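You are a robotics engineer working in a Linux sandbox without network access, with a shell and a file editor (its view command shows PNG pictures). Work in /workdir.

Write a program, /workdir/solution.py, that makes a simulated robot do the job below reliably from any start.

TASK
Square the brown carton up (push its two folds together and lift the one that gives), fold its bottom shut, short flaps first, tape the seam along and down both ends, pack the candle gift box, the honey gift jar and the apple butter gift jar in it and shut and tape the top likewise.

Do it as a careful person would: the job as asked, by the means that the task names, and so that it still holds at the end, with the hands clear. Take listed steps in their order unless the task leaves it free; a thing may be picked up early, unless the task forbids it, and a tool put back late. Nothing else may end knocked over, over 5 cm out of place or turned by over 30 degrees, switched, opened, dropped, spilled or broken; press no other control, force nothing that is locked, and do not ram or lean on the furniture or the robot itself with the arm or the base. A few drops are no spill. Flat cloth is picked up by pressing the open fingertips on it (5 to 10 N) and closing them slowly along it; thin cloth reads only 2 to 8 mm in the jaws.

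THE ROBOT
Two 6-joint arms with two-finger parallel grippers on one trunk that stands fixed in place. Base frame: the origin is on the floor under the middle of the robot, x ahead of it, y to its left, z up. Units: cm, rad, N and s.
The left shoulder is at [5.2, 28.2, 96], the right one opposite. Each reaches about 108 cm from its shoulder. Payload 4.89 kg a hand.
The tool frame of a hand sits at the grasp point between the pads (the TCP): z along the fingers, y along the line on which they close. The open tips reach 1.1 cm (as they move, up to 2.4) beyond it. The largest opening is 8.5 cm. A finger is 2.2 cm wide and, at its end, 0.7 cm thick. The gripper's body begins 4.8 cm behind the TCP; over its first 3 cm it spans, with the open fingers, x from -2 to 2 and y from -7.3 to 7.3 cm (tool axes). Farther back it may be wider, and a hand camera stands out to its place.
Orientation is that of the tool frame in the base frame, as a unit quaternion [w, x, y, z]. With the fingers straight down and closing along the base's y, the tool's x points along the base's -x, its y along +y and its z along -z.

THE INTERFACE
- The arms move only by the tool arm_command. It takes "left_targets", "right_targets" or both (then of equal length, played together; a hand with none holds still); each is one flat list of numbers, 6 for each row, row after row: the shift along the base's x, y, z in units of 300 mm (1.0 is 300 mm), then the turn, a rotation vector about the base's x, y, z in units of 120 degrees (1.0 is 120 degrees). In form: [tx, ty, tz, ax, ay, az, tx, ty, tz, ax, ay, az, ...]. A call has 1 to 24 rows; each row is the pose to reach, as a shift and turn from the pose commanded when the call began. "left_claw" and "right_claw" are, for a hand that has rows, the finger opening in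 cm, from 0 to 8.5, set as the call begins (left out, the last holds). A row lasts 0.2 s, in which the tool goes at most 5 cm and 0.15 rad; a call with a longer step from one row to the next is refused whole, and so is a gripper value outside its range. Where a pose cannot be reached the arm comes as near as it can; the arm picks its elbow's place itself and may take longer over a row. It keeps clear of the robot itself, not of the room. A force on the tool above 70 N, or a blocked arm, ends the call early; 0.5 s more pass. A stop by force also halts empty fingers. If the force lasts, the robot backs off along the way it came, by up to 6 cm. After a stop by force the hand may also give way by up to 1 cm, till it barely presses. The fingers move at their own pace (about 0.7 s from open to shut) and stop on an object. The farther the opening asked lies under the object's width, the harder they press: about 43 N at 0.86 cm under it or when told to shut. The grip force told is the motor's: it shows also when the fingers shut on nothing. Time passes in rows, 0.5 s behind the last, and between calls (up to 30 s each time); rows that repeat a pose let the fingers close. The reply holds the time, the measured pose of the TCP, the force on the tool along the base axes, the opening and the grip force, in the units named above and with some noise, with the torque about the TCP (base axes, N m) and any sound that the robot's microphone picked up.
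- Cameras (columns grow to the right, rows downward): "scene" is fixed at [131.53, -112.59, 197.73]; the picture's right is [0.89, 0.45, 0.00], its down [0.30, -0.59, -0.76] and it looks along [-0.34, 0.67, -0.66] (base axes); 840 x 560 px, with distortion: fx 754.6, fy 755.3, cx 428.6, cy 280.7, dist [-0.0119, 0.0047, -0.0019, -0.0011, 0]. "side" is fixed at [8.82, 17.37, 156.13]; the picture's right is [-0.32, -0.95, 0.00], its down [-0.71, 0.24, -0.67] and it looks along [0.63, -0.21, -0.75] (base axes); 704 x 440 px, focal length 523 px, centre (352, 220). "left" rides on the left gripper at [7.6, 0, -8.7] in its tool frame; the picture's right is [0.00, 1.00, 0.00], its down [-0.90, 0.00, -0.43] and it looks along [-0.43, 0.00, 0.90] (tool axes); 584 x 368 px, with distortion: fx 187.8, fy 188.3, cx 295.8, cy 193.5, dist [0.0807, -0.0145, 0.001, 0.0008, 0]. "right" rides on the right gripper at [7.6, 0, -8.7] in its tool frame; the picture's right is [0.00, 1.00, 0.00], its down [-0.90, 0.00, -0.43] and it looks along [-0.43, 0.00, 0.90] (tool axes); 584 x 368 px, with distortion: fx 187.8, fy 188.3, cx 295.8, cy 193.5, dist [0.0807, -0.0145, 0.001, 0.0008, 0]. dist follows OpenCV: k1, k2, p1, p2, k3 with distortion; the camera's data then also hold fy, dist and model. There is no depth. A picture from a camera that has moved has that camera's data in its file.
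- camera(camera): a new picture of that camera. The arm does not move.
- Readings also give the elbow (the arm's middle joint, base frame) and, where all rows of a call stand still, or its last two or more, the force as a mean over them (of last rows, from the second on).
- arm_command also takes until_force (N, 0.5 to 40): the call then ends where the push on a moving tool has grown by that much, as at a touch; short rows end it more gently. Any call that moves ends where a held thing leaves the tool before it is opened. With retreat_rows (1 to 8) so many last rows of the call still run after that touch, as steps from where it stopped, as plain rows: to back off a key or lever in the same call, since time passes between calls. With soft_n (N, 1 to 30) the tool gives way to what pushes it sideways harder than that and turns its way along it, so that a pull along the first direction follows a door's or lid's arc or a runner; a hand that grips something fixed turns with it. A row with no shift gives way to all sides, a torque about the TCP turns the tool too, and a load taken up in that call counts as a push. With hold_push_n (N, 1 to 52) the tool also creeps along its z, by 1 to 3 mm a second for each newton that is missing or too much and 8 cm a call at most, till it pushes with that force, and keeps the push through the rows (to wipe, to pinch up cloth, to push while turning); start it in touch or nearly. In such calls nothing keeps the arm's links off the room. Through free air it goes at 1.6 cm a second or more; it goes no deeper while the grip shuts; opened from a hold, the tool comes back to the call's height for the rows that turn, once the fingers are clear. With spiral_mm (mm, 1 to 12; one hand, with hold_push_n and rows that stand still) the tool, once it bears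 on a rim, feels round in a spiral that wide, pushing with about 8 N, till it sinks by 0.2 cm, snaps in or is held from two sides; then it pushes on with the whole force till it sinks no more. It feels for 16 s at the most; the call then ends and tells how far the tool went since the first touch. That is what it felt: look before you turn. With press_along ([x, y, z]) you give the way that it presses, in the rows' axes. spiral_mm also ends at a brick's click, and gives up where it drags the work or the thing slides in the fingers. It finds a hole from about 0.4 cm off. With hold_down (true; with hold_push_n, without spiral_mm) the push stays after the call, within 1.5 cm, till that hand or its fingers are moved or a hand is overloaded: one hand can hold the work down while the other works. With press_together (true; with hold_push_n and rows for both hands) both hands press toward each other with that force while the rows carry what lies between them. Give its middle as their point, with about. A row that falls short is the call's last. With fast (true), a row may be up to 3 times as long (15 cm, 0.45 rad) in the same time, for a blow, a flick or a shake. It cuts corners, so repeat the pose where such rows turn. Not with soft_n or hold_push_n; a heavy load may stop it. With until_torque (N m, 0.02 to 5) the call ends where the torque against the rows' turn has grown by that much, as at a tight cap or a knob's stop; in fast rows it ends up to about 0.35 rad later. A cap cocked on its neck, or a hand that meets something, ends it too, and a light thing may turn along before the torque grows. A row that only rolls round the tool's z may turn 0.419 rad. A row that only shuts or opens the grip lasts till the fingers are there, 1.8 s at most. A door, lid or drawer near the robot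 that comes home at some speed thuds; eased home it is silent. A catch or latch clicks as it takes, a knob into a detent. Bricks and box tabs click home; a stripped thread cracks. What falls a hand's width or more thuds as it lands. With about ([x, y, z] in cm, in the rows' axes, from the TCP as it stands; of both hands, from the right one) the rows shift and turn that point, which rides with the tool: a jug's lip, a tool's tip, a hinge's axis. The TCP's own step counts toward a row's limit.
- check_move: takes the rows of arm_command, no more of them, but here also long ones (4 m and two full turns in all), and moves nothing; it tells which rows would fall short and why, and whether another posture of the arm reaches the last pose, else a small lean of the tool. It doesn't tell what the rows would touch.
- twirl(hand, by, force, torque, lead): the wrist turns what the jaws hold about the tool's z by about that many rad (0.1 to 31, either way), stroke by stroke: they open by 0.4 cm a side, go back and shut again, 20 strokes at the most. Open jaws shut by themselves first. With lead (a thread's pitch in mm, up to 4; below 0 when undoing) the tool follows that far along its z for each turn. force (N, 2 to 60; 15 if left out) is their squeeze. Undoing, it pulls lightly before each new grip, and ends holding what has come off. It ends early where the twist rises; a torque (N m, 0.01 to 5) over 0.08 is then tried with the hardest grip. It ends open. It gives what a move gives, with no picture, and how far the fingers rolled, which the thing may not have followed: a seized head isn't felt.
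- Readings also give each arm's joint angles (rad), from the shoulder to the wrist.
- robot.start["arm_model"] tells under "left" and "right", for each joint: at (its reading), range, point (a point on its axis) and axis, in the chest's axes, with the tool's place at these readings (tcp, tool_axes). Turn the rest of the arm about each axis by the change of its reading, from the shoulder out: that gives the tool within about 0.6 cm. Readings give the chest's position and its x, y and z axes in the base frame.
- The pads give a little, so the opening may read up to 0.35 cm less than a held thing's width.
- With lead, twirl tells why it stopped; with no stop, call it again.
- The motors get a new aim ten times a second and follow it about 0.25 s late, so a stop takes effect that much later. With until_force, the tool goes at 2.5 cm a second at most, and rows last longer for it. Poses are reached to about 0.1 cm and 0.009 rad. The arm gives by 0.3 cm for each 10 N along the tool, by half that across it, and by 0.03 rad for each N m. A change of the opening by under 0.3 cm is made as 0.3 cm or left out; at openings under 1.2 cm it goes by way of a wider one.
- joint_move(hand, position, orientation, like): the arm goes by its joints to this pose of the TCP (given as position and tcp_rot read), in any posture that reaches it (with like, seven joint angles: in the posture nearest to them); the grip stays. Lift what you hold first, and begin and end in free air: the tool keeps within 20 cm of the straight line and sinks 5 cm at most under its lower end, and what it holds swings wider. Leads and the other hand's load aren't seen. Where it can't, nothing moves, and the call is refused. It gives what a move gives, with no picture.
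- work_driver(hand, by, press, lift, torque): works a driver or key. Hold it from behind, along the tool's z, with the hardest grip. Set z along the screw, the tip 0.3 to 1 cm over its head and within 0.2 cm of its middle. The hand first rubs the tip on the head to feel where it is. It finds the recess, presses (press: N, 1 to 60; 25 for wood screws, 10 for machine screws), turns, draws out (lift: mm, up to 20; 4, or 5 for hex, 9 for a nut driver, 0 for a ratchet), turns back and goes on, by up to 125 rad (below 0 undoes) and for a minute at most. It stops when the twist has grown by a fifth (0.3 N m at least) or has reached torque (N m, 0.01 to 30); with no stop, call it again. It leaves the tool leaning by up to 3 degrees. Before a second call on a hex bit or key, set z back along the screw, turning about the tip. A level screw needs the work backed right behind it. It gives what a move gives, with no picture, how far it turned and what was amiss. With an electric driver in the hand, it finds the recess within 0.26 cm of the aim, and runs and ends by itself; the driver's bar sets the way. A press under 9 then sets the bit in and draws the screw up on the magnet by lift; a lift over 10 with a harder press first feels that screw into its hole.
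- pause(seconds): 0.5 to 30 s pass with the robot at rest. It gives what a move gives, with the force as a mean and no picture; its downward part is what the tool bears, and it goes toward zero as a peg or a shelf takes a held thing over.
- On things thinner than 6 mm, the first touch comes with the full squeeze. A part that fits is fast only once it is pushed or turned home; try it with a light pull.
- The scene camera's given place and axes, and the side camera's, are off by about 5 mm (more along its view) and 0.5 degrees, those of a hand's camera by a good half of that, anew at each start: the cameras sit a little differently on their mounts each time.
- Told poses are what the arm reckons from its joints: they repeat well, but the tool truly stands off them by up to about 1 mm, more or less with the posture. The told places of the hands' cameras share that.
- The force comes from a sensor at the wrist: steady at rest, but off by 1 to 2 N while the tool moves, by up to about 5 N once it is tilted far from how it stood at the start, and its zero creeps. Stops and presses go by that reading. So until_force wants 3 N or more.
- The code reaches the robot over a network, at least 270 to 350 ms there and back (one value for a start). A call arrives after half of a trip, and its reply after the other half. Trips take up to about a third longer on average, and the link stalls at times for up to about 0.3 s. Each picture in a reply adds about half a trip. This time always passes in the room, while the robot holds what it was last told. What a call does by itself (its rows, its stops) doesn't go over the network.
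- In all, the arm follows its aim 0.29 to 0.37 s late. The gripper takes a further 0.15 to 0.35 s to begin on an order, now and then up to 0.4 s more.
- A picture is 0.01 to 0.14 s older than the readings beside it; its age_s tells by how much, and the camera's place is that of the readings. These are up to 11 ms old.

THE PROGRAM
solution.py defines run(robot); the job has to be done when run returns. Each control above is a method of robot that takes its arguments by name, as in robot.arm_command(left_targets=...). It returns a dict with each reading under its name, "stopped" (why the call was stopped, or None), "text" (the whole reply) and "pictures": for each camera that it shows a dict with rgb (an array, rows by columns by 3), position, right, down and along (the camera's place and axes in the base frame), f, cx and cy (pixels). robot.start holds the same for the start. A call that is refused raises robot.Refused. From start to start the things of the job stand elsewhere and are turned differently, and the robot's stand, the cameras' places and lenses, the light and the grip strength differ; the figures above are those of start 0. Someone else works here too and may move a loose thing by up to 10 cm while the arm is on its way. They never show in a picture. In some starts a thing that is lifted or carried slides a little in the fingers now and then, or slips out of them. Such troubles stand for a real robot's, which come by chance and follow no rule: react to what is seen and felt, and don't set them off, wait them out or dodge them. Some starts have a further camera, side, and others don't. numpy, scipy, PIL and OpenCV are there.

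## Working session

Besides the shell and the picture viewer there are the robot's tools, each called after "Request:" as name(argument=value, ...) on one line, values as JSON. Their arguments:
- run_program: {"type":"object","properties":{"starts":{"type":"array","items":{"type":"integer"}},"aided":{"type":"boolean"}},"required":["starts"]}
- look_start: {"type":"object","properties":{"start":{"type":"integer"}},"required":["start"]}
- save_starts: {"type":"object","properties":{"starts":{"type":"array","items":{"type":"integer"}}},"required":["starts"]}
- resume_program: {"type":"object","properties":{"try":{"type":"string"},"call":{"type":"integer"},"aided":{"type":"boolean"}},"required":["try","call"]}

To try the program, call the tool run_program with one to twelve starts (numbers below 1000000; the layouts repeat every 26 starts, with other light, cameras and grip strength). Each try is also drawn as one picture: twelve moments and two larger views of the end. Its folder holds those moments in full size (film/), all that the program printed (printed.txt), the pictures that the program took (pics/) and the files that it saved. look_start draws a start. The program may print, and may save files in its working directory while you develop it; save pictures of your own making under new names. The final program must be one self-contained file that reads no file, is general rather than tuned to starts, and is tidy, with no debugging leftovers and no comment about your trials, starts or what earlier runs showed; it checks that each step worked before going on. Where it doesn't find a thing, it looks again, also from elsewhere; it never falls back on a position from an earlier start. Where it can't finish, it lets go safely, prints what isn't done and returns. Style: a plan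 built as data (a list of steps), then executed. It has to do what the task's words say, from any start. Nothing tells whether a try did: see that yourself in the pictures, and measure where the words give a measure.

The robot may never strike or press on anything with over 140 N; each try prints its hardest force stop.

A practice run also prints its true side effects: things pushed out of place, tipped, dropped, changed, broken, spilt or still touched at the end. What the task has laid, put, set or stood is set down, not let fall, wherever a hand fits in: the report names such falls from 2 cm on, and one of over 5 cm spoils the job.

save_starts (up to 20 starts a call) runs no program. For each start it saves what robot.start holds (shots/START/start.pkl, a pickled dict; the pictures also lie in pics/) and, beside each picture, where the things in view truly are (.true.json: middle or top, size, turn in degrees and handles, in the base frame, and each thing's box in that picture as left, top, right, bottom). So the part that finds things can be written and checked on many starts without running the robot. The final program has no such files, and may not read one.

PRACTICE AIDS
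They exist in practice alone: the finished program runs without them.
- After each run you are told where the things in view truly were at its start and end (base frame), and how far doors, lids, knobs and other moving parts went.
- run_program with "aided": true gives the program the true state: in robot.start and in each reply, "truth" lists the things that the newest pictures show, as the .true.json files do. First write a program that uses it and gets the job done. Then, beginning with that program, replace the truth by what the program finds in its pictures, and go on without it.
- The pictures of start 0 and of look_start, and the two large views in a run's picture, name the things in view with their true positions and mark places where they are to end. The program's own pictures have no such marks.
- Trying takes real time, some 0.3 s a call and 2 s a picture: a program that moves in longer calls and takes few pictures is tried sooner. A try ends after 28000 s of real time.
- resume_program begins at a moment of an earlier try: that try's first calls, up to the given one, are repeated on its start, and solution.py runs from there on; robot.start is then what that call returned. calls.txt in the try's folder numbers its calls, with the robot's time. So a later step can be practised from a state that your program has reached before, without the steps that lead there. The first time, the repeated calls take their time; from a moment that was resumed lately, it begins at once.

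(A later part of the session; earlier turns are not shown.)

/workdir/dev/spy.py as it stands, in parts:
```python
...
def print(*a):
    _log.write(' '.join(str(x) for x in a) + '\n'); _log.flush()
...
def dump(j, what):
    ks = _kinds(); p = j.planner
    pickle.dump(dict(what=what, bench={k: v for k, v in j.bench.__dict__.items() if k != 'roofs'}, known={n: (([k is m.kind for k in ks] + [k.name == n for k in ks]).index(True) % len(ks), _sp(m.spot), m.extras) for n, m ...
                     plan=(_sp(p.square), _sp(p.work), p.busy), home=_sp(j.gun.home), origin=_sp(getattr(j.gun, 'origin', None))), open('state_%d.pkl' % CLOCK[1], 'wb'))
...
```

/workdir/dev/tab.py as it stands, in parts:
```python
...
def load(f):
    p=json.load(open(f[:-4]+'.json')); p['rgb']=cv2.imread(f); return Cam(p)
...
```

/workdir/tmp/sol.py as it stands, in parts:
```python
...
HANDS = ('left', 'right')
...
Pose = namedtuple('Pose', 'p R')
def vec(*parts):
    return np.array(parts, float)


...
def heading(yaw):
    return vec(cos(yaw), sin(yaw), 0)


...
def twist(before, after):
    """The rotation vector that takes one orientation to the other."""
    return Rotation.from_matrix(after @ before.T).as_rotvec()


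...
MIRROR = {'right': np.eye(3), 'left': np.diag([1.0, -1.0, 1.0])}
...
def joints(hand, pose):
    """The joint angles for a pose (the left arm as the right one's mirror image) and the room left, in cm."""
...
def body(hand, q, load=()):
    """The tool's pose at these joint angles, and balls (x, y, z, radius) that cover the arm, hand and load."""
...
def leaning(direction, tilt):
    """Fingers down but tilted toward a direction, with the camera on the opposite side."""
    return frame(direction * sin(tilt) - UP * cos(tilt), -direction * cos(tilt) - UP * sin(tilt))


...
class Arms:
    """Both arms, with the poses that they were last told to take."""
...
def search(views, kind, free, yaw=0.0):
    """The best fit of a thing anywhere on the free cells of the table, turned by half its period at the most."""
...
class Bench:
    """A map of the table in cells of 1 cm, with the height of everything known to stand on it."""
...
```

```bash
cd /workdir; cat src/6_poses.py; cat src/9_plan.py
```

```text
# ---------------------------------------------------------------- where the hands go at the carton
# A spot is the middle of the carton's footprint. The left hand works on its -u end and its +v side.

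def at_ends(spot):
    return ('left', -spot.u), ('right', spot.u)


def at_sides(spot):
    return ('left', spot.v), ('right', -spot.v)


def watch_poses(match):
    """Both hands looking at the carton from its ends, or as nearly so as the arms allow."""
    if match.kind is FLAT:
        return {hand: overlook(hand, match.spot.p + MIRROR[hand] @ vec(0, -17, 0), 30) for hand in HANDS}
    top = extent(match)[:, 2].max() - TABLE
    spot = Spot(*match.spot.p[:2], np.clip(wrap(match.spot.yaw + 65, 180), -40, 35) - 65)
    above = spot.at(z=max(top, 15) + 7)
    return {hand: within_reach(hand, Pose(above + out * 19, leaning(-out, 28))) for hand, out in at_ends(spot)}


def slide_poses(spot, way, reach):
    """Shut fingertips on the flat carton, on either side of its middle."""
    line = spot.step(yaw=way)
    return {hand: touching(line.at(z=1.3) + out * reach, UP, leaning(-out, 12), 0) for hand, out in at_ends(line)}


def heel_pose(spot, lean, gap=0.0):
    """The left fingers at the foot of the fold that stays on the table."""
    R = leaning(spot.u, lean)
    return Pose(spot.at(-HALF_LENGTH - gap, 0, 0.05 + 2.5 * sin(lean)) - R @ vec(-1.1, 0, tip_reach(5)), R)


def fold_pose(spot, angle, press=0.0, depth=1.6):
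    """The right fingers against the fold that rises, with the end walls at this angle to the table."""
    lean = float(np.interp(angle, [60, 85, 105, 115], [0, 25, 45, 55]))
    R, normal = leaning(-spot.u, -lean), spot.u * cos(lean) + UP * sin(lean)
    fold = spot.at(HALF_LENGTH + 2 * HALF_WIDTH * cos(angle), 0, BOARD + 2 * HALF_WIDTH * sin(angle))
    fold += normal * (BOARD * max(sin(angle - lean), sin(lean)) - press)
    return Pose(fold - R @ vec(-1.1, 0, tip_reach(5) - depth), R)


CLAMP_CLAWS = {'left': 6.0, 'right': 0.0}


def clamp_poses(spot, height, share, gap):
    """The hands against the end walls, part way through a quarter turn: the left one drives, the right is the pivot."""
    rolls = {'left': 45 - 90 * share, 'right': 44 - 44 * share}
    return {hand: touching(spot.at(z=height) + out * (END + gap), out,
                           frame(-out * cos(60) - spin(spot.u, rolls[hand]) @ UP * sin(60), out), CLAMP_CLAWS[hand])
            for hand, out in at_ends(spot)}


def flap_pose(hinge, out, angle, radius, lean, opening, gap):
    """Fingertips on the outside of a flap that is folded inward by this angle."""
    along, normal = UP * cos(angle) - out * sin(angle), out * cos(angle) + UP * sin(angle)
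    R = leaning(-out, lean)
    if angle < -lean:
        return Pose(hinge + along * FLAP + R @ vec(1.45 + gap, 0, 2.0 - tip_reach(opening)), R)
    return touching(hinge + along * radius + normal * (BOARD + gap), normal, R, opening)


def short_flap_poses(spot, hinge, angle, gap=0.0):
    radius = 5.5 - max(angle, 0) / 145
    return {hand: flap_pose(spot.at(z=hinge - 0.05) + out * HALF_LENGTH, out, angle, radius, 22, 3, gap)
            for hand, out in at_ends(spot)}


def long_flap_poses(spot, hinge, angle, gap=0.0):
    lean = 25 if hinge == TOP_HINGE else float(np.interp(angle, [0, 40], [12, 25]))
    radius = 5.5 - max(angle, 0) / 100
    return {hand: flap_pose(spot.at(z=hinge + 0.15) + out * HALF_WIDTH, out, angle, radius, lean, 6, gap)
            for hand, out in at_sides(spot)}


def spread_poses(spot, angle, gap=0.0):
    """Fingertips on the insides of the long top flaps, which are folded outward by this angle."""
    poses = {}
    for (hand, out), (_, end) in zip(at_sides(spot), at_ends(spot)):
        along, normal = UP * cos(angle) + out * sin(angle), UP * sin(angle) - out * cos(angle)
        point = spot.at(z=TOP_HINGE + 0.1) + out * HALF_WIDTH + end * 4 + along * 5.8 + normal * gap
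        poses[hand] = touching(point, normal, frame(-UP, out), 3)
    return poses


def straddle(spot, hinge, angle):
    """The pose and opening in which the left hand holds both long flaps at this angle, a finger on each."""
    opening = min(8.5, 2 * (HALF_WIDTH - 5.6 * sin(angle) + BOARD * cos(angle)))
    point = spot.at(-3, 0, hinge + 5.6 * cos(angle) + BOARD * sin(angle))
    return touching(point, UP, leaning(spot.u, 25), opening), opening


def pin_pose(spot, top):
    """The left fingertips on the shut carton, beside the tape and out of the gun's way."""
    return touching(spot.at(-4, 5.8, top), UP, frame(spot.u * 1.19 - spot.v * 1.43 - UP, spot.v), 0)


# The hand in the gun's frame, as it is meant to hold it.
GUN_GRIP = Pose(vec(3.5, 0, 0.4), frame(vec(1, 0, -1), vec(1, 0, 1)))


def gun_load(grip):
    """The gun as balls in the frame of the hand."""
    return [(*(vec(u, v, 0) - grip.p) @ grip.R, radius)
            for u, v, radius in ((-4.5, 0, 2.4), (*ROLL[:2], 5.8), (18.5, -1, 3.2), (22.5, -2.8, 3.0))]


def gun_grip_pose(kind, spot, grip=GUN_GRIP):
    rest = ON_NOSE if kind is GUN_ON_NOSE else ON_PLATE
    return Pose(spot.world(rest.p + rest.R @ grip.p), spot.axes.T @ rest.R @ grip.R)


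def roller_pose(spot, u, z, facing, press, lean, grip=GUN_GRIP):
    """The right hand bearing with the gun's roller on the point (u, z) of a face, allowing for how the grip gives.

    The face looks toward +u at 0 and up at 90. The gun hangs straight down at a lean of 0.
    """
    normal, along = spot.u * cos(facing) + UP * sin(facing), spot.u * sin(lean) - UP * cos(lean)
    across, lever = cross(-spot.v, along), ROLLER[0] - grip.p[0]
    give = press * (0.04 * along * (along @ normal) + 3e-4 * lever ** 2 * across * (across @ normal))
    axes = np.column_stack([along, across, -spot.v])
    origin = spot.at(u, 0, z) + normal * ROLLER_RADIUS - give - axes @ ROLLER
    return Pose(origin + axes @ grip.p, axes @ grip.R)


# How each gift is held: its width, the TCP's place on it, its radius. How it is packed: the TCP's place in the carton,
# the tool's tilt, and the least share of it that shows its colour there.
Handling = namedtuple('Handling', 'width offset height radius place tilt shown')
HANDLING = {CANDLES.name: Handling(4.8, 2.0, 3.2, 6.5, (5.2, 2.0, 1.3), 14, 0.06),
            HONEY.name: Handling(5.35, 0.0, 5.3, 2.7, (-0.6, 3.3, 0.4), 0, 0.45),
            APPLE_BUTTER.name: Handling(5.35, 0.0, 5.3, 2.7, (-0.6, -3.3, 0.4), 0, 0.45)}
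OVER_FLAPS = TOP_HINGE + FLAP + 2


def packed_pose(spot, name):
    how = HANDLING[name]
    upright = frame(-UP, -spot.v * np.sign(how.place[1]))
    return Pose(spot.at(*how.place) + UP * how.height, spin(-spot.v, how.tilt) @ upright)


# ---------------------------------------------------------------- choosing where to work

Station = namedtuple('Station', 'poses load', defaults=((),))


def squaring_stations(flat):
    spot = flat.step(-HALF_WIDTH)
    return [Station({'left': heel_pose(spot, 0, 1.5), 'right': fold_pose(spot, 0, -1.5, 0.3)}),
            Station({'left': heel_pose(spot, 38, 0.5), 'right': fold_pose(spot, 105)}),
            Station({'right': fold_pose(spot, 135)})]


def carrying_stations(flat, work):
    return [Station(clamp_poses(flat.step(-HALF_WIDTH).toward(work, share), SIDE, 0, gap))
            for share, gap in ((0, 3), (0, 0), (0.3, 0), (0.6, 0))]


def making_stations(spot):
    clamps = (SIDE, 0, 3), (HALF_TUBE, 0, 3), (13, 0.25, 0), (16, 0.45, 0), (HALF_TUBE, 1, 3), (6, 1, 3)
    stations, gun = [Station(clamp_poses(spot, *place)) for place in clamps], gun_load(GUN_GRIP)
    for hinge, wide in ((BOTTOM_HINGE, 0), (TOP_HINGE, -55)):
        top = hinge + 0.4
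        stations += [Station(short_flap_poses(spot, hinge, angle, gap)) for angle, gap in ((0, 3), (140, 0))]
        stations += [Station(lifted(long_flap_poses(spot, hinge, angle, gap), height))
                     for angle, gap, height in ((wide, 2, 0), (wide, 2, 5), (90, 0, 0))]
        stations += [Station({'left': straddle(spot, hinge, 90)[0], 'right': roller_pose(spot, *place)}, gun)
                     for place in ((END + 4, top - 6, 0, 0, 0), (3, top, 90, 0, 0))]
        stations += [Station({'left': pin_pose(spot, top), 'right': roller_pose(spot, *place)}, gun)
                     for place in ((-4, top, 90, 0, 20), (-END, top - 1, 180, 0, 56), (-END - 3, top - 6, 180, 0, 50))]
    stations += [Station(spread_poses(spot, angle)) for angle in (0, 80)]
    stations += [Station(lifted(clamp_poses(spot, height, share, 5.5), 8))
                 for height in (SIDE, HALF_TUBE) for share in (0, 1)]
    return stations + [Station({hand: packed_pose(spot, kind.name)}) for kind in GOODS for hand in HANDS]


def carpet(spot, half_u, half_v):
    """Small balls that cover a rectangle on the table."""
    points = spot.world(block(np.linspace(-half_u, half_u, 11), np.linspace(-half_v, half_v, 8), (1,)))
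    return np.column_stack([points, np.full(len(points), 0.5)])


def bodies(station):
    return [body(hand, joints(hand, pose)[0], station.load if hand == 'right' else ())[1]
            for hand, pose in station.poses.items()]


class Planner:
    """Chooses where the carton is squared and made up, and where gifts that are in the way wait meanwhile."""
    MOVABLE = ('table', 'carton', *HANDLING)

    def __init__(self, eyes, bench):
        self.eyes, self.bench = eyes, bench
        self.square = self.work = self.busy = None

    def margins(self, stations, without=MOVABLE):
        """For each station the least room: to the joints' limits, between the arms, and to what is on the table."""
        margins = []
        for station in stations:
            balls = bodies(station)
            gaps = [arm_gap(one[:ARM_BALLS], other) for one, other in itertools.permutations(balls, 2)]
            margins.append(min(self.bench.headroom(np.vstack(balls), without), *gaps,
                               *(room(hand, pose) for hand, pose in station.poses.items())))
        return np.array(margins)

    def support(self, spot, half_u, half_v):
        return self.bench.read(self.bench.inset, spot.world(block((-half_u, half_u), (-half_v, half_v), (0,)))).min()

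    def room_round(self, flat):
        return self.bench.headroom(carpet(flat, HALF_FLAT, HALF_TUBE), self.MOVABLE)

    def squaring_margins(self, flat):
        return np.append(self.margins(squaring_stations(flat) + carrying_stations(flat, self.work)),
                         [self.support(flat, HALF_FLAT + 2, 4), self.support(flat, HALF_FLAT, HALF_TUBE) + 5,
                          self.room_round(flat) + 1])

    def making_margins(self, spot):
        return np.append(self.margins(making_stations(spot)),
                         [self.support(spot, END, SIDE), self.bench.headroom(carpet(spot, END, 16), self.MOVABLE)])

    def slide_route(self, start, goal):
        """The spots through which the flat carton passes, turning on the way or at its end, and the room round it."""
        routes = [[start.toward(goal, share) for share in np.linspace(0, 1, 9)]]
        shifted = Spot(*goal.p[:2], start.yaw)
        legs = (start, shifted), (shifted, goal)
        routes.append([first.toward(last, share) for first, last in legs for share in np.linspace(0, 1, 5)])
        rooms = [min(3.0, *map(self.room_round, route[2:])) for route in routes]
        return routes[int(np.argmax(rooms))], max(rooms)

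    def best_spot(self, worth, start):
        """Starts from the best few of some spots that face the robot, on the way from the start to before its chest."""
        def improved(seed):
            change = climb(lambda state: worth(seed.step(*state)), vec(0, 0, 0), (1, 1, 3), [(-40, 40)] * 3, 4, 1)
            return seed.step(*change)

        seeds = [Spot(*start.toward(Spot(60, -5), share).p[:2], yaw)
                 for share in (0, 0.3, 0.6, 0.9) for yaw in (-45, -65, -85)]
        return max(map(improved, sorted(seeds, key=worth)[-4:]), key=worth)

    def choose(self):
        flat = self.eyes.spot(FLAT)

        def ease(margins):
            return -float((np.maximum(4 - margins, 0) ** 2).sum())

        def squaring_worth(spot):
            return (ease(np.append(self.squaring_margins(spot), self.slide_route(flat, spot)[1] + 1))
                    - 0.1 * norm(spot.p - flat.p) - 0.03 * abs(wrap(spot.yaw - flat.yaw)))

        self.work = self.best_spot(lambda spot: ease(self.making_margins(spot)) - 0.1 * norm(spot.p - flat.p), flat)
        self.square = flat if self.squaring_margins(flat).min() >= 2 else self.best_spot(squaring_worth, flat)
        if min(self.squaring_margins(self.square).min(), self.making_margins(self.work).min()) < 0:
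            raise Trouble('there is no place on the table where the arms can work on the carton')
        stations = squaring_stations(self.square) + carrying_stations(self.square, self.work)
        balls = [ball for station in stations + making_stations(self.work) for ball in bodies(station)]
        balls += [carpet(spot, HALF_FLAT, HALF_TUBE) for spot in self.slide_route(flat, self.square)[0]]
        balls += [carpet(self.square.step(-HALF_WIDTH).toward(self.work, share), END + 4, 16) for share in (0, 0.5, 1)]
        balls = np.vstack(balls)
        self.busy = balls[balls[:, 2] - balls[:, 3] < TABLE + 12]

    def elbow_room(self, places, radius):
        """The room between gifts at these places and all that moves while the carton is made up."""
        beside = np.linalg.norm(places[:, None, :2] - self.busy[None, :, :2], axis=2) - radius
        above = self.busy[:, 2] - TABLE - JAR_HEIGHT
        return (np.hypot(np.maximum(beside, 0), np.maximum(above, 0)) - self.busy[:, 3]).min(axis=1)

    def in_the_way(self, kind):
        return self.elbow_room(self.eyes.spot(kind).p[None], HANDLING[kind.name].radius)[0] < 2.5

    def parkings(self, kind, hand, off_the_way=4.5):
        """The free places that are this far out of the way and within the hand's reach, the nearest first."""
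        radius, heights = HANDLING[kind.name].radius, self.bench.heights(('table', kind.name))
        free = (self.bench.inset > radius + 3) & (depth_inside(heights <= 0) > radius + 7)
        places = Bench.CELLS[::2, ::2][free[::2, ::2]]
        places = places[self.elbow_room(places, radius) > off_the_way]
        for place in sorted(places, key=lambda place: norm(place - self.eyes.spot(kind).p)):
            grasp = Pose(place + UP * 4, leaning(outward(hand, place), 0))
            if self.margins([Station({hand: grasp})], ('table', kind.name))[0] > 3:
                yield place


# ---------------------------------------------------------------- the job

Step = namedtuple('Step', 'what do')
TRIES = 5


class Job:
    def __init__(self, robot):
        self.bench = Bench()
        self.arms = Arms(robot, self.bench)
        self.eyes = Eyes(robot, self.arms, self.bench)
        self.planner = Planner(self.eyes, self.bench)
        self.carton = Carton(self.arms, self.eyes, self.planner)
        self.gifts = Gifts(self.arms, self.eyes, self.planner, self.carton)
        self.gun = TapeGun(self.arms, self.eyes, self.planner)
        self.rake = Rake(self.arms, self.eyes, self.planner, self.gifts, self.gun)
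        self.taper = Taper(self.arms, self.eyes, self.carton, self.gun)

    def plan(self):
        carton, gifts, taper = self.carton, self.gifts, self.taper
        return [Step('find the things', self.eyes.take_stock),
                Step('choose where to work', self.planner.choose),
                Step('clear the way', gifts.clear_the_way),
                Step('bring the tape gun within reach', self.rake.fetch),
                Step('square the carton', carton.square),
                Step('turn it bottom up', partial(carton.turn, TUBE, BOTTOM_UP, (SIDE, HALF_TUBE))),
                Step('fold the short bottom flaps', partial(carton.fold_short_flaps, BOTTOM_UP, BOTTOM_HINGE)),
                Step('fold the long bottom flaps', partial(carton.fold_long_flaps, BOTTOM_UP, BOTTOM_HINGE, 0)),
                Step('tape the bottom', partial(taper.tape, BOTTOM_UP, BOTTOM_HINGE)),
                Step('lay the carton on its side', partial(carton.turn, BOTTOM_UP, LYING, (HALF_TUBE, SIDE))),
                Step('stand it on its bottom', partial(carton.turn, LYING, UPRIGHT, (SIDE, 6.3))),
                Step('spread the long top flaps', carton.spread_flaps),
                *(Step(f'pack the {kind.name}', partial(gifts.pack, kind)) for kind in GOODS),
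                Step('fold the short top flaps', partial(carton.fold_short_flaps, UPRIGHT, TOP_HINGE)),
                Step('fold the long top flaps', partial(carton.fold_long_flaps, UPRIGHT, TOP_HINGE, -55)),
                Step('tape the top', partial(taper.tape, UPRIGHT, TOP_HINGE)),
                Step('leave the tape gun in order', self.gun.tidy),
                Step('take the hands away', partial(self.arms.travel, {hand: aside(hand) for hand in HANDS}))]

    def let_go(self):
        """Gets the hands clear, and sets down whatever they hold."""
        actions = [partial(self.arms.back_off, hand) for hand in HANDS] + [self.gun.put_back, self.gifts.put_down_held]
        for action in actions:
            try:
                action()
            except Trouble as trouble:
                print(f'letting go: {trouble}')

    def attempt(self, step):
        for _ in range(TRIES):
            try:
                step.do()
                return True
            except Trouble as trouble:
                print(f'{step.what}: {trouble}')
                self.let_go()
        return False


def run(robot):
    job = Job(robot)
    plan = job.plan()
    for index, step in enumerate(plan):
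        if not job.attempt(step):
            print('Not done: ' + '; '.join(left.what for left in plan[index:]))
            return
    print('The carton is packed and taped.')
```

```bash
cd /workdir; ls; ls tries 2>/dev/null | tail -30; cat dev/b.sh; cat dev/ed.py
```

```text
dev
pics
runs
shots
solution.py
src
src_053
src_071
src_076
src_078
src_083
start0
tmp
#!/bin/bash
# b.sh ['{opt}' [experiment file]] -> solution.py with spy (dev); b.sh final -> plain
cd /workdir; cat src/[0-9]*.py > tmp/sol.py; cat tmp/sol.py > solution.py
if [ "$1" != final ]; then echo "OPT = ${1:-{\}}" >> solution.py; cat dev/spy.py >> solution.py; fi
if [ -n "$2" ]; then cat dev/$2 >> solution.py; fi
python3 -c "import ast;ast.parse(open('/workdir/solution.py').read())"
def sub(f,*pairs):
    f=f if '.' in f else f+'.py'
    f='/workdir/src/'+f if not f.startswith('/') else f
    s=open(f).read()
    for a,b in zip(pairs[::2],pairs[1::2]):
        assert s.count(a)==1,(f,a,s.count(a))
        s=s.replace(a,b)
    open(f,'w').write(s)
def cut(f,a,b,new):
    f=f if '.' in f else f+'.py'
    f='/workdir/src/'+f
    s=open(f).read(); assert s.count(a)==1,(f,a,s.count(a))
    i=s.index(a); j=s.index(b,i+1) if b else len(s)
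    open(f,'w').write(s[:i]+new+s[j:])
```

```bash
cd /workdir; ls runs | tail -30; ls runs/089_start134*; head -c 1500 runs/089_start134*/printed.txt; ls tmp/*.py | head -100; ls shots | wc -l
```

```text
084_start115
084_start116
084_start117
084_start118
084_start119
084_start120
084_start121
084_start123
084_start125
084_start127
085_start120
086_start120
087_start120
088_start108
088_start113
088_start120
088_start97
089_start122
089_start124
089_start126
089_start128
089_start130
089_start131
089_start132
089_start133
089_start134
089_start143
089_start146
089_start155
090_start134
calls.txt
film
film.png
pics
printed.txt
solution.py
clear the way: the apple butter gift jar is no longer under the hand
clear the way: a pose was out of reach
clear the way: a pose was out of reach
clear the way: a pose was out of reach
clear the way: a pose was out of reach
Not done: clear the way; bring the tape gun within reach; square the carton; turn it bottom up; fold the short bottom flaps; fold the long bottom flaps; tape the bottom; lay the carton on its side; stand it on its bottom; spread the long top flaps; pack the candle gift box; pack the honey gift jar; pack the apple butter gift jar; fold the short top flaps; fold the long top flaps; tape the top; leave the tape gun in order; take the hands away
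tmp/ends.py
tmp/ends2.py
tmp/leaf.py
tmp/lib.py
tmp/m.py
tmp/near.py
tmp/near2.py
tmp/near3.py
tmp/near4.py
tmp/off.py
tmp/old_gun.py
tmp/s2.py
tmp/sheet.py
tmp/slide.py
tmp/sol.py
tmp/solution_078.py
tmp/solution_080.py
tmp/solution_083.py
tmp/solution_089.py
tmp/t1.py
tmp/t10.py
tmp/t11.py
tmp/t12.py
tmp/t13.py
tmp/t14.py
tmp/t15.py
tmp/t16.py
tmp/t17.py
tmp/t18.py
tmp/t19.py
tmp/t2.py
tmp/t20.py
tmp/t21.py
tmp/t22.py
tmp/t23.py
tmp/t24.py
tmp/t25.py
tmp/t26.py
tmp/t27.py
tmp/t3.py
tmp/t30.py
tmp/t31.py
tmp/t32.py
tmp/t33.py
tmp/t34.py
tmp/t35.py
tmp/t36.py
tmp/t37.py
tmp/t38.py
tmp/t39.py
tmp/t4.py
tmp/t5.py
tmp/t6.py
tmp/t7.py
tmp/t8.py
tmp/t9.py
tmp/x1.py
26
```

```bash
cd /workdir; cat runs/090_start134/solution.py | tail -40; head -c 2500 runs/090_start134/printed.txt; sed -n 1,60p src/1_base.py
```

```text
import numpy as np, math, re
def run(robot):
    s = robot.start
    print(s['right_position'], s['right_tcp_rot'], s.get('right_joint angles'))
    for yaw in (0, 45, 90, 135, -45, -90, -135):
        rows = [0, 0, 0, 0, 0, yaw / 120, 0, 0, -0.1, 0, 0, yaw / 120]
        print(yaw, robot.check_move(right_targets=rows)['text'][:330])
[29.36, -30.53, 82.33] [0.001, -0.001, 1.0, -0.003] [-0.079, -0.309, 0.0, 2.751, 2.445, 1.576, -0.08]
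0 right hand would fall short: row 2 (row 2: the arm would meet the robot's body; short by 1.6 cm and 0.0 rad; no clear posture reaches the last pose from here; it does with the tool turned by [-0.262, 0.0, 0.0] rad about the base axes)
45 right hand would fall short: row 2 (row 2: the arm would meet the robot's body; short by 1.6 cm and 0.0 rad; no clear posture reaches the last pose from here; it does with the tool turned by [-0.262, 0.0, 0.0] rad about the base axes)
90 right hand would fall short: row 2 (row 2: the arm would meet the robot's body; short by 1.5 cm and 0.0 rad; no clear posture reaches the last pose from here; it does with the tool turned by [0.0, -0.262, 0.0] rad about the base axes)
135 right hand would fall short: row 2 (row 2: the arm would meet the robot's body; short by 1.4 cm and 0.0 rad; no clear posture reaches the last pose from here; it does with the tool turned by [0.192, -0.192, 0.0] rad about the base axes)
-45 right hand would fall short: row 2 (row 2: the arm would meet the robot's body; short by 1.5 cm and 0.0 rad; no clear posture reaches the last pose from here; it does with the tool turned by [-0.192, 0.192, 0.0] rad about the base axes)
-90 right hand would fall short: row 2 (row 2: the arm would meet the robot's body; short by 1.4 cm and 0.0 rad; no clear posture reaches the last pose from here; it does with the tool turned by [0.0, 0.262, 0.0] rad about the base axes)
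-135 right hand would fall short: row 2 (row 2: the arm would meet the robot's body; short by 1.1 cm and 0.0 rad; no clear posture reaches the last pose from here; it does with the tool turned by [0.192, 0.192, 0.0] rad about the base axes)
"""Makes up a flat carton, tapes its bottom, packs three gifts in it and tapes its top.

Lengths are in cm and forces in N. Angles are in degrees, but for joint angles and the size of rows (rad).
"""
import copy
import itertools
import math
import re
from collections import namedtuple
from functools import partial

import cv2
import numpy as np
from scipy.optimize import minimize
from scipy.spatial.transform import Rotation

HANDS = ('left', 'right')
UP = np.array([0.0, 0.0, 1.0])
TABLE = 74.0

# The carton: half its inside length and width, the height of its walls, the length of its flaps, its board.
HALF_LENGTH, HALF_WIDTH, WALL, FLAP, BOARD = 11.0, 7.5, 11.1, 7.5, 0.35
HALF_TUBE = WALL / 2 + FLAP
HALF_FLAT = HALF_LENGTH + HALF_WIDTH + 0.1
END = HALF_LENGTH + BOARD
SIDE = HALF_WIDTH + BOARD


class Trouble(Exception):
    """Something did not work; the step may be tried again."""


class Jammed(Trouble):
    """Flaps have caught on something."""


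class Slipped(Trouble):
    """What a hand held has moved in its fingers or left them."""


# ---------------------------------------------------------------- geometry

Pose = namedtuple('Pose', 'p R')


def vec(*parts):
    return np.array(parts, float)


def norm(v):
    return float(np.linalg.norm(v))


def unit(v):
    return v / norm(v)


def cos(angle):
    return math.cos(math.radians(angle))
```

```bash
cd /workdir; cat tmp/sol.py > solution.py; cat >> solution.py <<'E'

import json
def run(robot):
    bench = Bench(); arms = Arms(robot, bench)
    out = []
    rng = np.random.default_rng(0)
    n = 0
    while n < 420:
        hand = HANDS[n % 2]
        p = MIRROR[hand] @ vec(rng.uniform(15, 48), rng.uniform(-70, 15), rng.choice([77.2, 79.3, 79.3, 83, 90, 100]))
        lean = rng.choice([0, 0, 0, 15, 30, 45]); way = heading(rng.uniform(0, 360))
        pose = Pose(p, leaning(way, lean))
        try:
            q, r = joints(hand, pose)
        except Exception:
            continue
        if r < -2 or q[2] < 2.3 or abs(q[5]) > 2.6:
            continue
        n += 1
        start = arms.aim[hand]
        q0 = joints(hand, start)[0]
        path = [body(hand, qq)[0] for qq in np.linspace(q0, q, 9)[1:]]
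        rows = [float(x) for ps in path for x in (*(ps.p - start.p) / 30, *twist(start.R, ps.R) * 3 / math.tau)]
        try:
            text = robot.check_move(**{hand + '_targets': rows})['text']
        except robot.Refused as e:
            text = 'REFUSED ' + str(e)
        out.append(dict(hand=hand, p=list(map(float, p)), R=pose.R.tolist(), lean=float(lean), q=list(map(float, q)), room=float(r), text=text))
    json.dump(out, open('probe.json', 'w'))
    print(len(out))
E
echo ok
```

```text
ok
```

Request:
run_program(starts=[134])

```text
start 134: the program ran to its end; ended at 156 s after 420 calls; force stops 0; side effects: none; picture: runs/091_start134/film.png
truly, at the start (base frame, cm): brown carton middle [38.5, -50.6, 74.2], turned -88.0 degrees; candle gift box middle [45.9, -13.2, 75.6], turned -161.0 degrees; brown carton inside top [33.5, -50.7, 81.8], turned -88.0 degrees; honey gift jar middle [47.9, -29.1, 77.0], turned 128.0 degrees; apple butter gift jar middle [35.1, -28.0, 77.0], turned 146.0 degrees; brown carton left wall middle [38.3, -47.0, 74.8], turned to 2.0 degrees (shut 90.0, open 0.0); brown carton back wall middle [39.0, -65.5, 75.1], turned to 178.0 degrees (shut 90.0, open 0.0); brown carton left bottom flap middle [29.4, -47.4, 74.8], turned to 0.0 degrees (shut 90.0, open 0.0); brown carton front bottom flap middle [29.1, -50.9, 74.2], turned to 0.0 degrees (shut 90.0, open 0.0); brown carton left top flap middle [47.3, -46.7, 74.8], turned to 0.0 degrees (shut 90.0, open 0.0); brown carton front top flap middle [47.9, -50.2, 74.2], turned to 0.0 degrees (shut 90.0, open 0.0); brown carton back bottom flap middle [29.6, -65.9, 75.1], turned to 0.0 degrees (shut 90.0, open 0.0); brown carton back top flap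 middle [48.4, -65.2, 75.1], turned to 0.0 degrees (shut 90.0, open 0.0); brown carton right wall middle [39.1, -69.1, 74.4], turned to 2.0 degrees (shut 90.0, open 0.0); brown carton right bottom flap middle [30.1, -69.4, 74.4], turned to -0.0 degrees (shut 90.0, open 0.0); brown carton right top flap middle [48.1, -68.7, 74.4], turned to -0.0 degrees (shut 90.0, open 0.0)
truly, at the end (base frame, cm): brown carton middle [38.5, -50.6, 74.2], turned -88.0 degrees; candle gift box middle [45.9, -13.2, 75.6], turned -161.0 degrees; brown carton inside top [33.5, -50.7, 81.8], turned -88.0 degrees; honey gift jar middle [47.9, -29.1, 77.0], turned 128.0 degrees; apple butter gift jar middle [35.1, -28.0, 77.0], turned 146.0 degrees; brown carton left wall middle [38.3, -47.0, 74.8], turned to 2.0 degrees (shut 90.0, open 0.0); brown carton back wall middle [39.0, -65.5, 75.1], turned to 178.0 degrees (shut 90.0, open 0.0); brown carton left bottom flap middle [29.4, -47.4, 74.8], turned to 0.0 degrees (shut 90.0, open 0.0); brown carton front bottom flap middle [29.1, -50.9, 74.2], turned to 0.0 degrees (shut 90.0, open 0.0); brown carton left top flap middle [47.3, -46.7, 74.8], turned to 0.0 degrees (shut 90.0, open 0.0); brown carton front top flap middle [47.9, -50.2, 74.2], turned to 0.0 degrees (shut 90.0, open 0.0); brown carton back bottom flap middle [29.6, -65.9, 75.1], turned to 0.0 degrees (shut 90.0, open 0.0); brown carton back top flap middle [48.4, -65.2, 75.1], turned to 0.0 degrees (shut 90.0, open 0.0); brown carton right wall middle [39.1, -69.1, 74.4], turned to 2.0 degrees (shut 90.0, open 0.0); brown carton right bottom flap middle [30.1, -69.4, 74.4], turned to -0.0 degrees (shut 90.0, open 0.0); brown carton right top flap middle [48.1, -68.7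, 74.4], turned to -0.0 degrees (shut 90.0, open 0.0)
truly, parts that move: brown carton left wall turns from 90 (shut) to 0 (open) degrees: 2 at the start, 2 to 2 on the way, 2 at the end; brown carton back wall turns from 90 (shut) to 0 (open) degrees: 178 at the start, 178 to 178 on the way, 178 at the end; brown carton left bottom flap turns from 90 (shut) to 0 (open) degrees: 0 at the start, 0 to 0 on the way, 0 at the end; brown carton front bottom flap turns from 90 (shut) to 0 (open) degrees: 0 at the start, 0 to 0 on the way, 0 at the end; brown carton left top flap turns from 90 (shut) to 0 (open) degrees: 0 at the start, 0 to 0 on the way, 0 at the end; brown carton front top flap turns from 90 (shut) to 0 (open) degrees: 0 at the start, 0 to 0 on the way, 0 at the end; brown carton back bottom flap turns from 90 (shut) to 0 (open) degrees: 0 at the start, 0 to 0 on the way, 0 at the end; brown carton back top flap turns from 90 (shut) to 0 (open) degrees: 0 at the start, 0 to 0 on the way, 0 at the end
420
```

```bash
cd /workdir; dev/b.sh final; python3 - <<'E'
import json,re,numpy as np,collections
d=json.load(open('runs/091_start134/probe.json'))
c=collections.Counter(re.sub(r'[-\d.]+','#',x['text'])[:110] for x in d)
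for k,v in c.most_common(12): print(v,k)
bad=[x for x in d if 'body' in x['text'] or 'short' in x['text'] and 'would fall short' in x['text']]
good=[x for x in d if x not in bad]
print(len(bad),len(good))
for x in sorted(bad,key=lambda x:x['q'][2])[:60]:
    m=re.search(r'row 8: ([^;]*); short by ([\d.]+)',x['text'])
    print(x['hand'][0],np.round(x['p'],0),x['lean'],np.round(x['q'],2),round(x['room'],1),m and (m[1][-20:],m[2]), '' if m else x['text'][:140])
print()
for x in sorted(good,key=lambda x:-x['q'][2])[:14]:
    print(x['hand'][0],np.round(x['p'],0),x['lean'],np.round(x['q'],2),round(x['room'],1))
E
```

```text
312 every row is in reach
31 left hand would fall short: row # (row #: the arm would meet the robot's body; short by # cm and # rad; no cle
30 right hand would fall short: row # (row #: the arm would meet the robot's body; short by # cm and # rad; no cl
13 left hand would fall short: row # (row #: the arm would meet the robot's body; short by # cm and # rad; anothe
6 right hand would fall short: row #, # (row #: the arm would meet the robot's body; short by # cm and # rad; no
6 right hand would fall short: row #, # (row #: the arm would meet the robot's body; short by # cm and # rad; an
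4 left hand would fall short: row #, #, # (row #: the arm would meet the robot's body; short by # cm and # rad; 
4 right hand would fall short: row #, #, #, # (row #: the arm would meet the robot's body; short by # cm and # r
3 right hand would fall short: row # (row #: the arm would meet the robot's body; short by # cm and # rad; anoth
2 right hand would fall short: row # (row #: joint # at its end (# is at the shoulder); short by # cm and # rad;
2 right hand would fall short: row #, # (row #: joint # at its end (# is at the shoulder); short by # cm and # r
2 right hand would fall short: row #, #, #, #, # (row #: the arm would meet the robot's body; short by # cm and 
108 312
r [ 42. -68.  79.] 0.0 [-0.94  0.28  2.32  2.59  1.57  2.37] 13.6 (' is at the shoulder)', '0.6') 
r [17.  1. 77.] 0.0 [ 1.01  0.34  2.32  2.66  1.57 -1.04] 13.5 ("eet the robot's body", '5.4') 
l [18.  1. 79.] 0.0 [ 0.97  0.25  2.36  2.61  1.57 -1.27] 12.6 ("eet the robot's body", '4.8') 
r [ 23. -68.  90.] 15.0 [-1.29 -0.18  2.36  1.98  1.74  2.43] 12.4 None right hand would fall short: row 7, 8 (row 7: joint 6 at its end (1 is at the shoulder); short by 0.8 cm and 1.257 rad; another posture of t
l [15. -3. 77.] 45.0 [1.41 0.66 2.38 3.44 2.27 1.  ] 12.0 None left hand would fall short: row 6, 7, 8 (row 6: the arm would meet the robot's body; short by 1.3 cm and 0.017 rad; no clear posture reaches
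l [19. -9. 79.] 30.0 [ 1.05  0.5   2.38  3.41  1.54 -0.05] 11.9 ("eet the robot's body", '3.0') 
l [ 16.  40. 100.] 0.0 [-1.41 -1.44  2.4   0.96  1.57  0.54] 5.4 None left hand would fall short: row 6, 7, 8 (row 6: the arm would meet the robot's body; short by 1.7 cm and 0.052 rad; no clear posture reaches
r [ 17. -41. 100.] 0.0 [-1.5  -1.44  2.4   0.96  1.57  1.76] 5.4 None right hand would fall short: row 4, 5, 6, 7, 8 (row 4: the arm would meet the robot's body; short by 0.4 cm and 0.035 rad; no clear posture 
l [ 17.  39. 100.] 0.0 [-1.31 -1.44  2.4   0.96  1.57 -0.  ] 5.4 None left hand would fall short: row 6, 7, 8 (row 6: the arm would meet the robot's body; short by 2.2 cm and 0.052 rad; no clear posture reaches
r [ 19. -38. 100.] 0.0 [-1.11 -1.36  2.42  1.06  1.57 -1.13] 7.3 None right hand would fall short: row 5, 6, 7, 8 (row 5: the arm would meet the robot's body; short by 3.1 cm and 0.0 rad; no clear posture reach
r [15. -3. 79.] 0.0 [0.99 0.2  2.44 2.63 1.57 0.32] 10.6 ("eet the robot's body", '5.2') 
l [ 15.  54. 100.] 0.0 [-1.98 -1.19  2.44  1.25  1.57  0.4 ] 10.5 ("eet the robot's body", '1.9') 
l [ 20.  36. 100.] 0.0 [-0.62 -1.18  2.44  1.26  1.57  0.28] 10.5 ("eet the robot's body", '1.3') 
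r [ 16. -54. 100.] 0.0 [-1.91 -1.17  2.44  1.27  1.57 -0.23] 10.5 ("eet the robot's body", '1.1') 
l [ 16.  54. 100.] 0.0 [-1.87 -1.16  2.44  1.28  1.57  0.23] 10.5 ("eet the robot's body", '0.7') 
l [ 27.  54. 100.] 30.0 [-2.09 -1.26  2.45  0.92  1.12 -2.13] 9.8 ("eet the robot's body", '2.2') 
r [18. -5. 79.] 0.0 [ 0.9   0.18  2.46  2.64  1.57 -1.08] 10.1 ("eet the robot's body", '3.7') 
r [19. -6. 79.] 0.0 [0.86 0.17 2.47 2.64 1.57 2.12] 9.7 ("eet the robot's body", '2.8') 
r [ 21. -38. 100.] 15.0 [-0.92 -1.49  2.48  1.23  1.48 -0.36] 3.9 None right hand would fall short: row 4, 5, 6, 7, 8 (row 4: the arm would meet the robot's body; short by 1.8 cm and 0.035 rad; no clear posture 
r [15. -6. 79.] 0.0 [0.94 0.14 2.51 2.65 1.57 1.13] 8.8 ("eet the robot's body", '3.1') 
l [19.  7. 77.] 0.0 [ 0.85  0.23  2.51  2.74  1.57 -0.42] 8.8 ("eet the robot's body", '3.8') 
l [29. 63. 90.] 0.0 [-1.19 -0.36  2.52  2.15  1.57  2.5 ] 8.6 None left hand would fall short: row 7, 8 (row 7: joint 6 at its end (1 is at the shoulder); short by 1.5 cm and 0.925 rad; another posture of th
r [ 17. -70.  90.] 0.0 [-1.67 -0.39  2.53  2.14  1.57  2.04] 8.2 None right hand would fall short: row 7, 8 (row 7: joint 6 at its end (1 is at the shoulder); short by 1.2 cm and 1.501 rad; another posture of t
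r [15. -8. 79.] 0.0 [ 0.92  0.11  2.55  2.66  1.57 -0.73] 7.7 ("eet the robot's body", '5.8') 
r [16. -9. 79.] 0.0 [ 0.87  0.08  2.58  2.67  1.57 -1.4 ] 6.9 ("eet the robot's body", '5.3') 
r [ 31. -50. 100.] 30.0 [-1.39 -1.35  2.6   1.59  1.17 -0.84] 6.5 None right hand would fall short: row 5, 6, 7, 8 (row 5: the arm would meet the robot's body; short by 1.1 cm and 0.07 rad; no clear posture reac
l [ 21.  42. 100.] 30.0 [-0.61 -1.57  2.61  1.56  1.66  0.15] 2.1 ("eet the robot's body", '1.4') 
r [16. -8. 79.] 15.0 [1.03 0.18 2.62 2.97 1.77 0.84] 6.0 ("eet the robot's body", '2.0') 
l [ 15.  58. 100.] 30.0 [-1.3  -1.14  2.62  1.87  1.93  0.71] 5.9 ("eet the robot's body", '7.6') 
l [18. 44. 90.] 0.0 [-1.7  -1.66  2.63  0.97  1.57 -0.75] -0.4 None left hand would fall short: row 6, 7, 8 (row 6: the arm would meet the robot's body; short by 6.2 cm and 0.087 rad; no clear posture reaches
r [ 34. -39. 100.] 30.0 [-0.7  -1.13  2.64  1.96  1.29 -0.52] 5.6 None right hand would fall short: row 6, 7, 8 (row 6: the arm would meet the robot's body; short by 2.2 cm and 0.07 rad; no clear posture reaches
r [18.  1. 79.] 30.0 [ 0.8   0.4   2.64  3.45  1.24 -0.63] 5.5 ("eet the robot's body", '4.5') 
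r [ 25. -54.  90.] 0.0 [-1.17 -0.74  2.65  1.92  1.57  2.11] 5.2 (' is at the shoulder)', '0.6') 
l [32. 60. 79.] 0.0 [-1.04  0.02  2.66  2.67  1.57  2.55] 5.1 (' is at the shoulder)', '1.0') 
r [19. -6. 77.] 45.0 [1.21 0.77 2.66 4.   2.14 0.7 ] 5.1 None right hand would fall short: row 7, 8 (row 7: the arm would meet the robot's body; short by 2.0 cm and 0.035 rad; no clear posture reaches t
r [ 23. -56.  90.] 30.0 [-2.13 -1.01  2.68  1.26  1.23 -2.48] 4.6 None right hand would fall short: row 5, 6, 7, 8 (row 5: the arm would meet the robot's body; short by 0.6 cm and 0.017 rad; no clear posture rea
l [17. 51. 90.] 0.0 [-1.97 -1.48  2.68  1.2   1.57 -1.02] 4.3 None left hand would fall short: row 7, 8 (row 7: the arm would meet the robot's body; short by 4.5 cm and 0.07 rad; no clear posture reaches the
r [ 19. -28.  77.] 30.0 [0.58 0.08 2.68 2.37 1.93 2.43] 4.5 ("eet the robot's body", '3.3') 
r [ 21. -28.  90.] 0.0 [ 0.04 -0.89  2.68  1.79  1.57  1.1 ] 4.5 ("eet the robot's body", '0.8') 
l [17.  9. 79.] 30.0 [ 0.44  0.07  2.68  2.56  1.08 -1.96] 4.5 ("eet the robot's body", '4.5') 
r [ 19. -45.  90.] 15.0 [-0.85 -0.98  2.69  1.61  1.81  1.96] 4.3 None right hand would fall short: row 7, 8 (row 7: the arm would meet the robot's body; short by 1.9 cm and 0.209 rad; no clear posture reaches t
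l [21. 17. 79.] 0.0 [ 0.56 -0.04  2.71  2.67  1.57  2.46] 3.6 ("eet the robot's body", '1.5') 
l [46. 59. 77.] 45.0 [-0.95  0.88  2.72  4.3   1.17 -0.43] 3.4 ("eet the robot's body", '0.9') 
r [ 19. -49.  79.] 30.0 [-0.94 -0.15  2.75  2.16  1.87  2.58] 2.8 ("eet the robot's body", '3.6') 
l [22. 19. 90.] 45.0 [-0.53 -0.97  2.75  1.28  0.93 -2.31] 2.7 ("eet the robot's body", '5.4') 
r [ 18. -17.  79.] 45.0 [-0.05 -0.01  2.77  2.15  1.04 -2.52] 2.3 ("eet the robot's body", '4.0') 
l [15. 61. 90.] 15.0 [-1.77 -1.09  2.79  1.95  1.58  0.04] 1.9 ("eet the robot's body", '4.3') 
l [32. 43. 77.] 30.0 [-1.04 -0.01  2.79  2.39  1.2  -2.41] 1.8 ("eet the robot's body", '0.5') 
r [ 46. -43.  77.] 45.0 [-0.47  1.03  2.79  4.58  1.41 -0.16] 1.8 ("eet the robot's body", '4.0') 
l [19. 22. 83.] 0.0 [ 0.4  -0.47  2.79  2.32  1.57  2.26] 1.7 ("eet the robot's body", '0.8') 
l [28. 34. 83.] 0.0 [-0.25 -0.47  2.79  2.32  1.57  0.82] 1.7 ("eet the robot's body", '0.7') 
l [24. 27. 83.] 0.0 [ 0.06 -0.48  2.79  2.31  1.57  0.96] 1.7 ("eet the robot's body", '0.7') 
r [ 28. -50.  83.] 0.0 [-0.95 -0.48  2.79  2.31  1.57  1.84] 1.7 ("eet the robot's body", '0.7') 
r [ 35. -56.  77.] 45.0 [-0.46  0.91  2.79  4.28  2.14  0.7 ] 1.6 ("eet the robot's body", '2.2') 
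l [37. 43. 77.] 45.0 [-0.    0.88  2.8   4.19  2.19  0.8 ] 1.6 ("eet the robot's body", '3.4') 
r [ 44. -40.  83.] 30.0 [-0.62  0.05  2.8   3.16  1.14 -0.91] 1.5 ("eet the robot's body", '0.9') 
r [ 29. -25.  90.] 30.0 [-0.42 -1.02  2.8   1.89  1.06 -1.36] 1.4 ("eet the robot's body", '2.0') 
r [ 35. -33.  90.] 45.0 [-1.05 -1.05  2.81  1.49  0.82 -1.96] 1.3 None right hand would fall short: row 7, 8 (row 7: the arm would meet the robot's body; short by 1.6 cm and 0.07 rad; no clear posture reaches th
l [24. 56. 83.] 0.0 [-1.3  -0.54  2.81  2.27  1.57  1.76] 1.3 ("eet the robot's body", '1.6') 
r [ 30. -27.  83.] 15.0 [ 0.19 -0.22  2.81  2.83  1.69  0.46] 1.2 ("eet the robot's body", '1.7') 

l [34. 24. 77.] 30.0 [-0.3   0.16  2.78  2.81  1.06 -1.84] 1.9
r [ 32. -44.  79.] 0.0 [-0.61 -0.13  2.78  2.65  1.57  0.11] 1.9
r [ 31. -31.  77.] 0.0 [-0.09  0.03  2.78  2.81  1.57 -2.36] 2.1
l [34. 40. 79.] 30.0 [-0.91 -0.1   2.78  2.36  1.14 -2.23] 2.1
l [20. 66. 77.] 30.0 [-1.09  0.32  2.77  3.19  2.09  1.38] 2.2
r [ 30. -39.  83.] 0.0 [-0.44 -0.41  2.77  2.36  1.57 -1.  ] 2.3
l [29. 26. 77.] 0.0 [ 0.09  0.04  2.77  2.81  1.57 -1.29] 2.3
l [33. 45. 79.] 0.0 [-0.64 -0.1   2.77  2.66  1.57 -0.32] 2.4
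l [31. 53. 79.] 0.0 [-0.94 -0.1   2.76  2.66  1.57 -0.67] 2.4
r [ 27. -25.  79.] 0.0 [ 0.17 -0.1   2.76  2.66  1.57 -0.86] 2.4
r [ 29. -31.  83.] 0.0 [-0.12 -0.39  2.76  2.37  1.57  0.06] 2.4
l [45. 35. 77.] 30.0 [-0.24  0.57  2.76  3.84  1.44 -0.22] 2.5
r [ 26. -68.  83.] 15.0 [-1.46 -0.15  2.76  2.82  1.42 -0.62] 2.5
l [20. 63. 83.] 0.0 [-1.56 -0.39  2.76  2.37  1.57  0.39] 2.5
```

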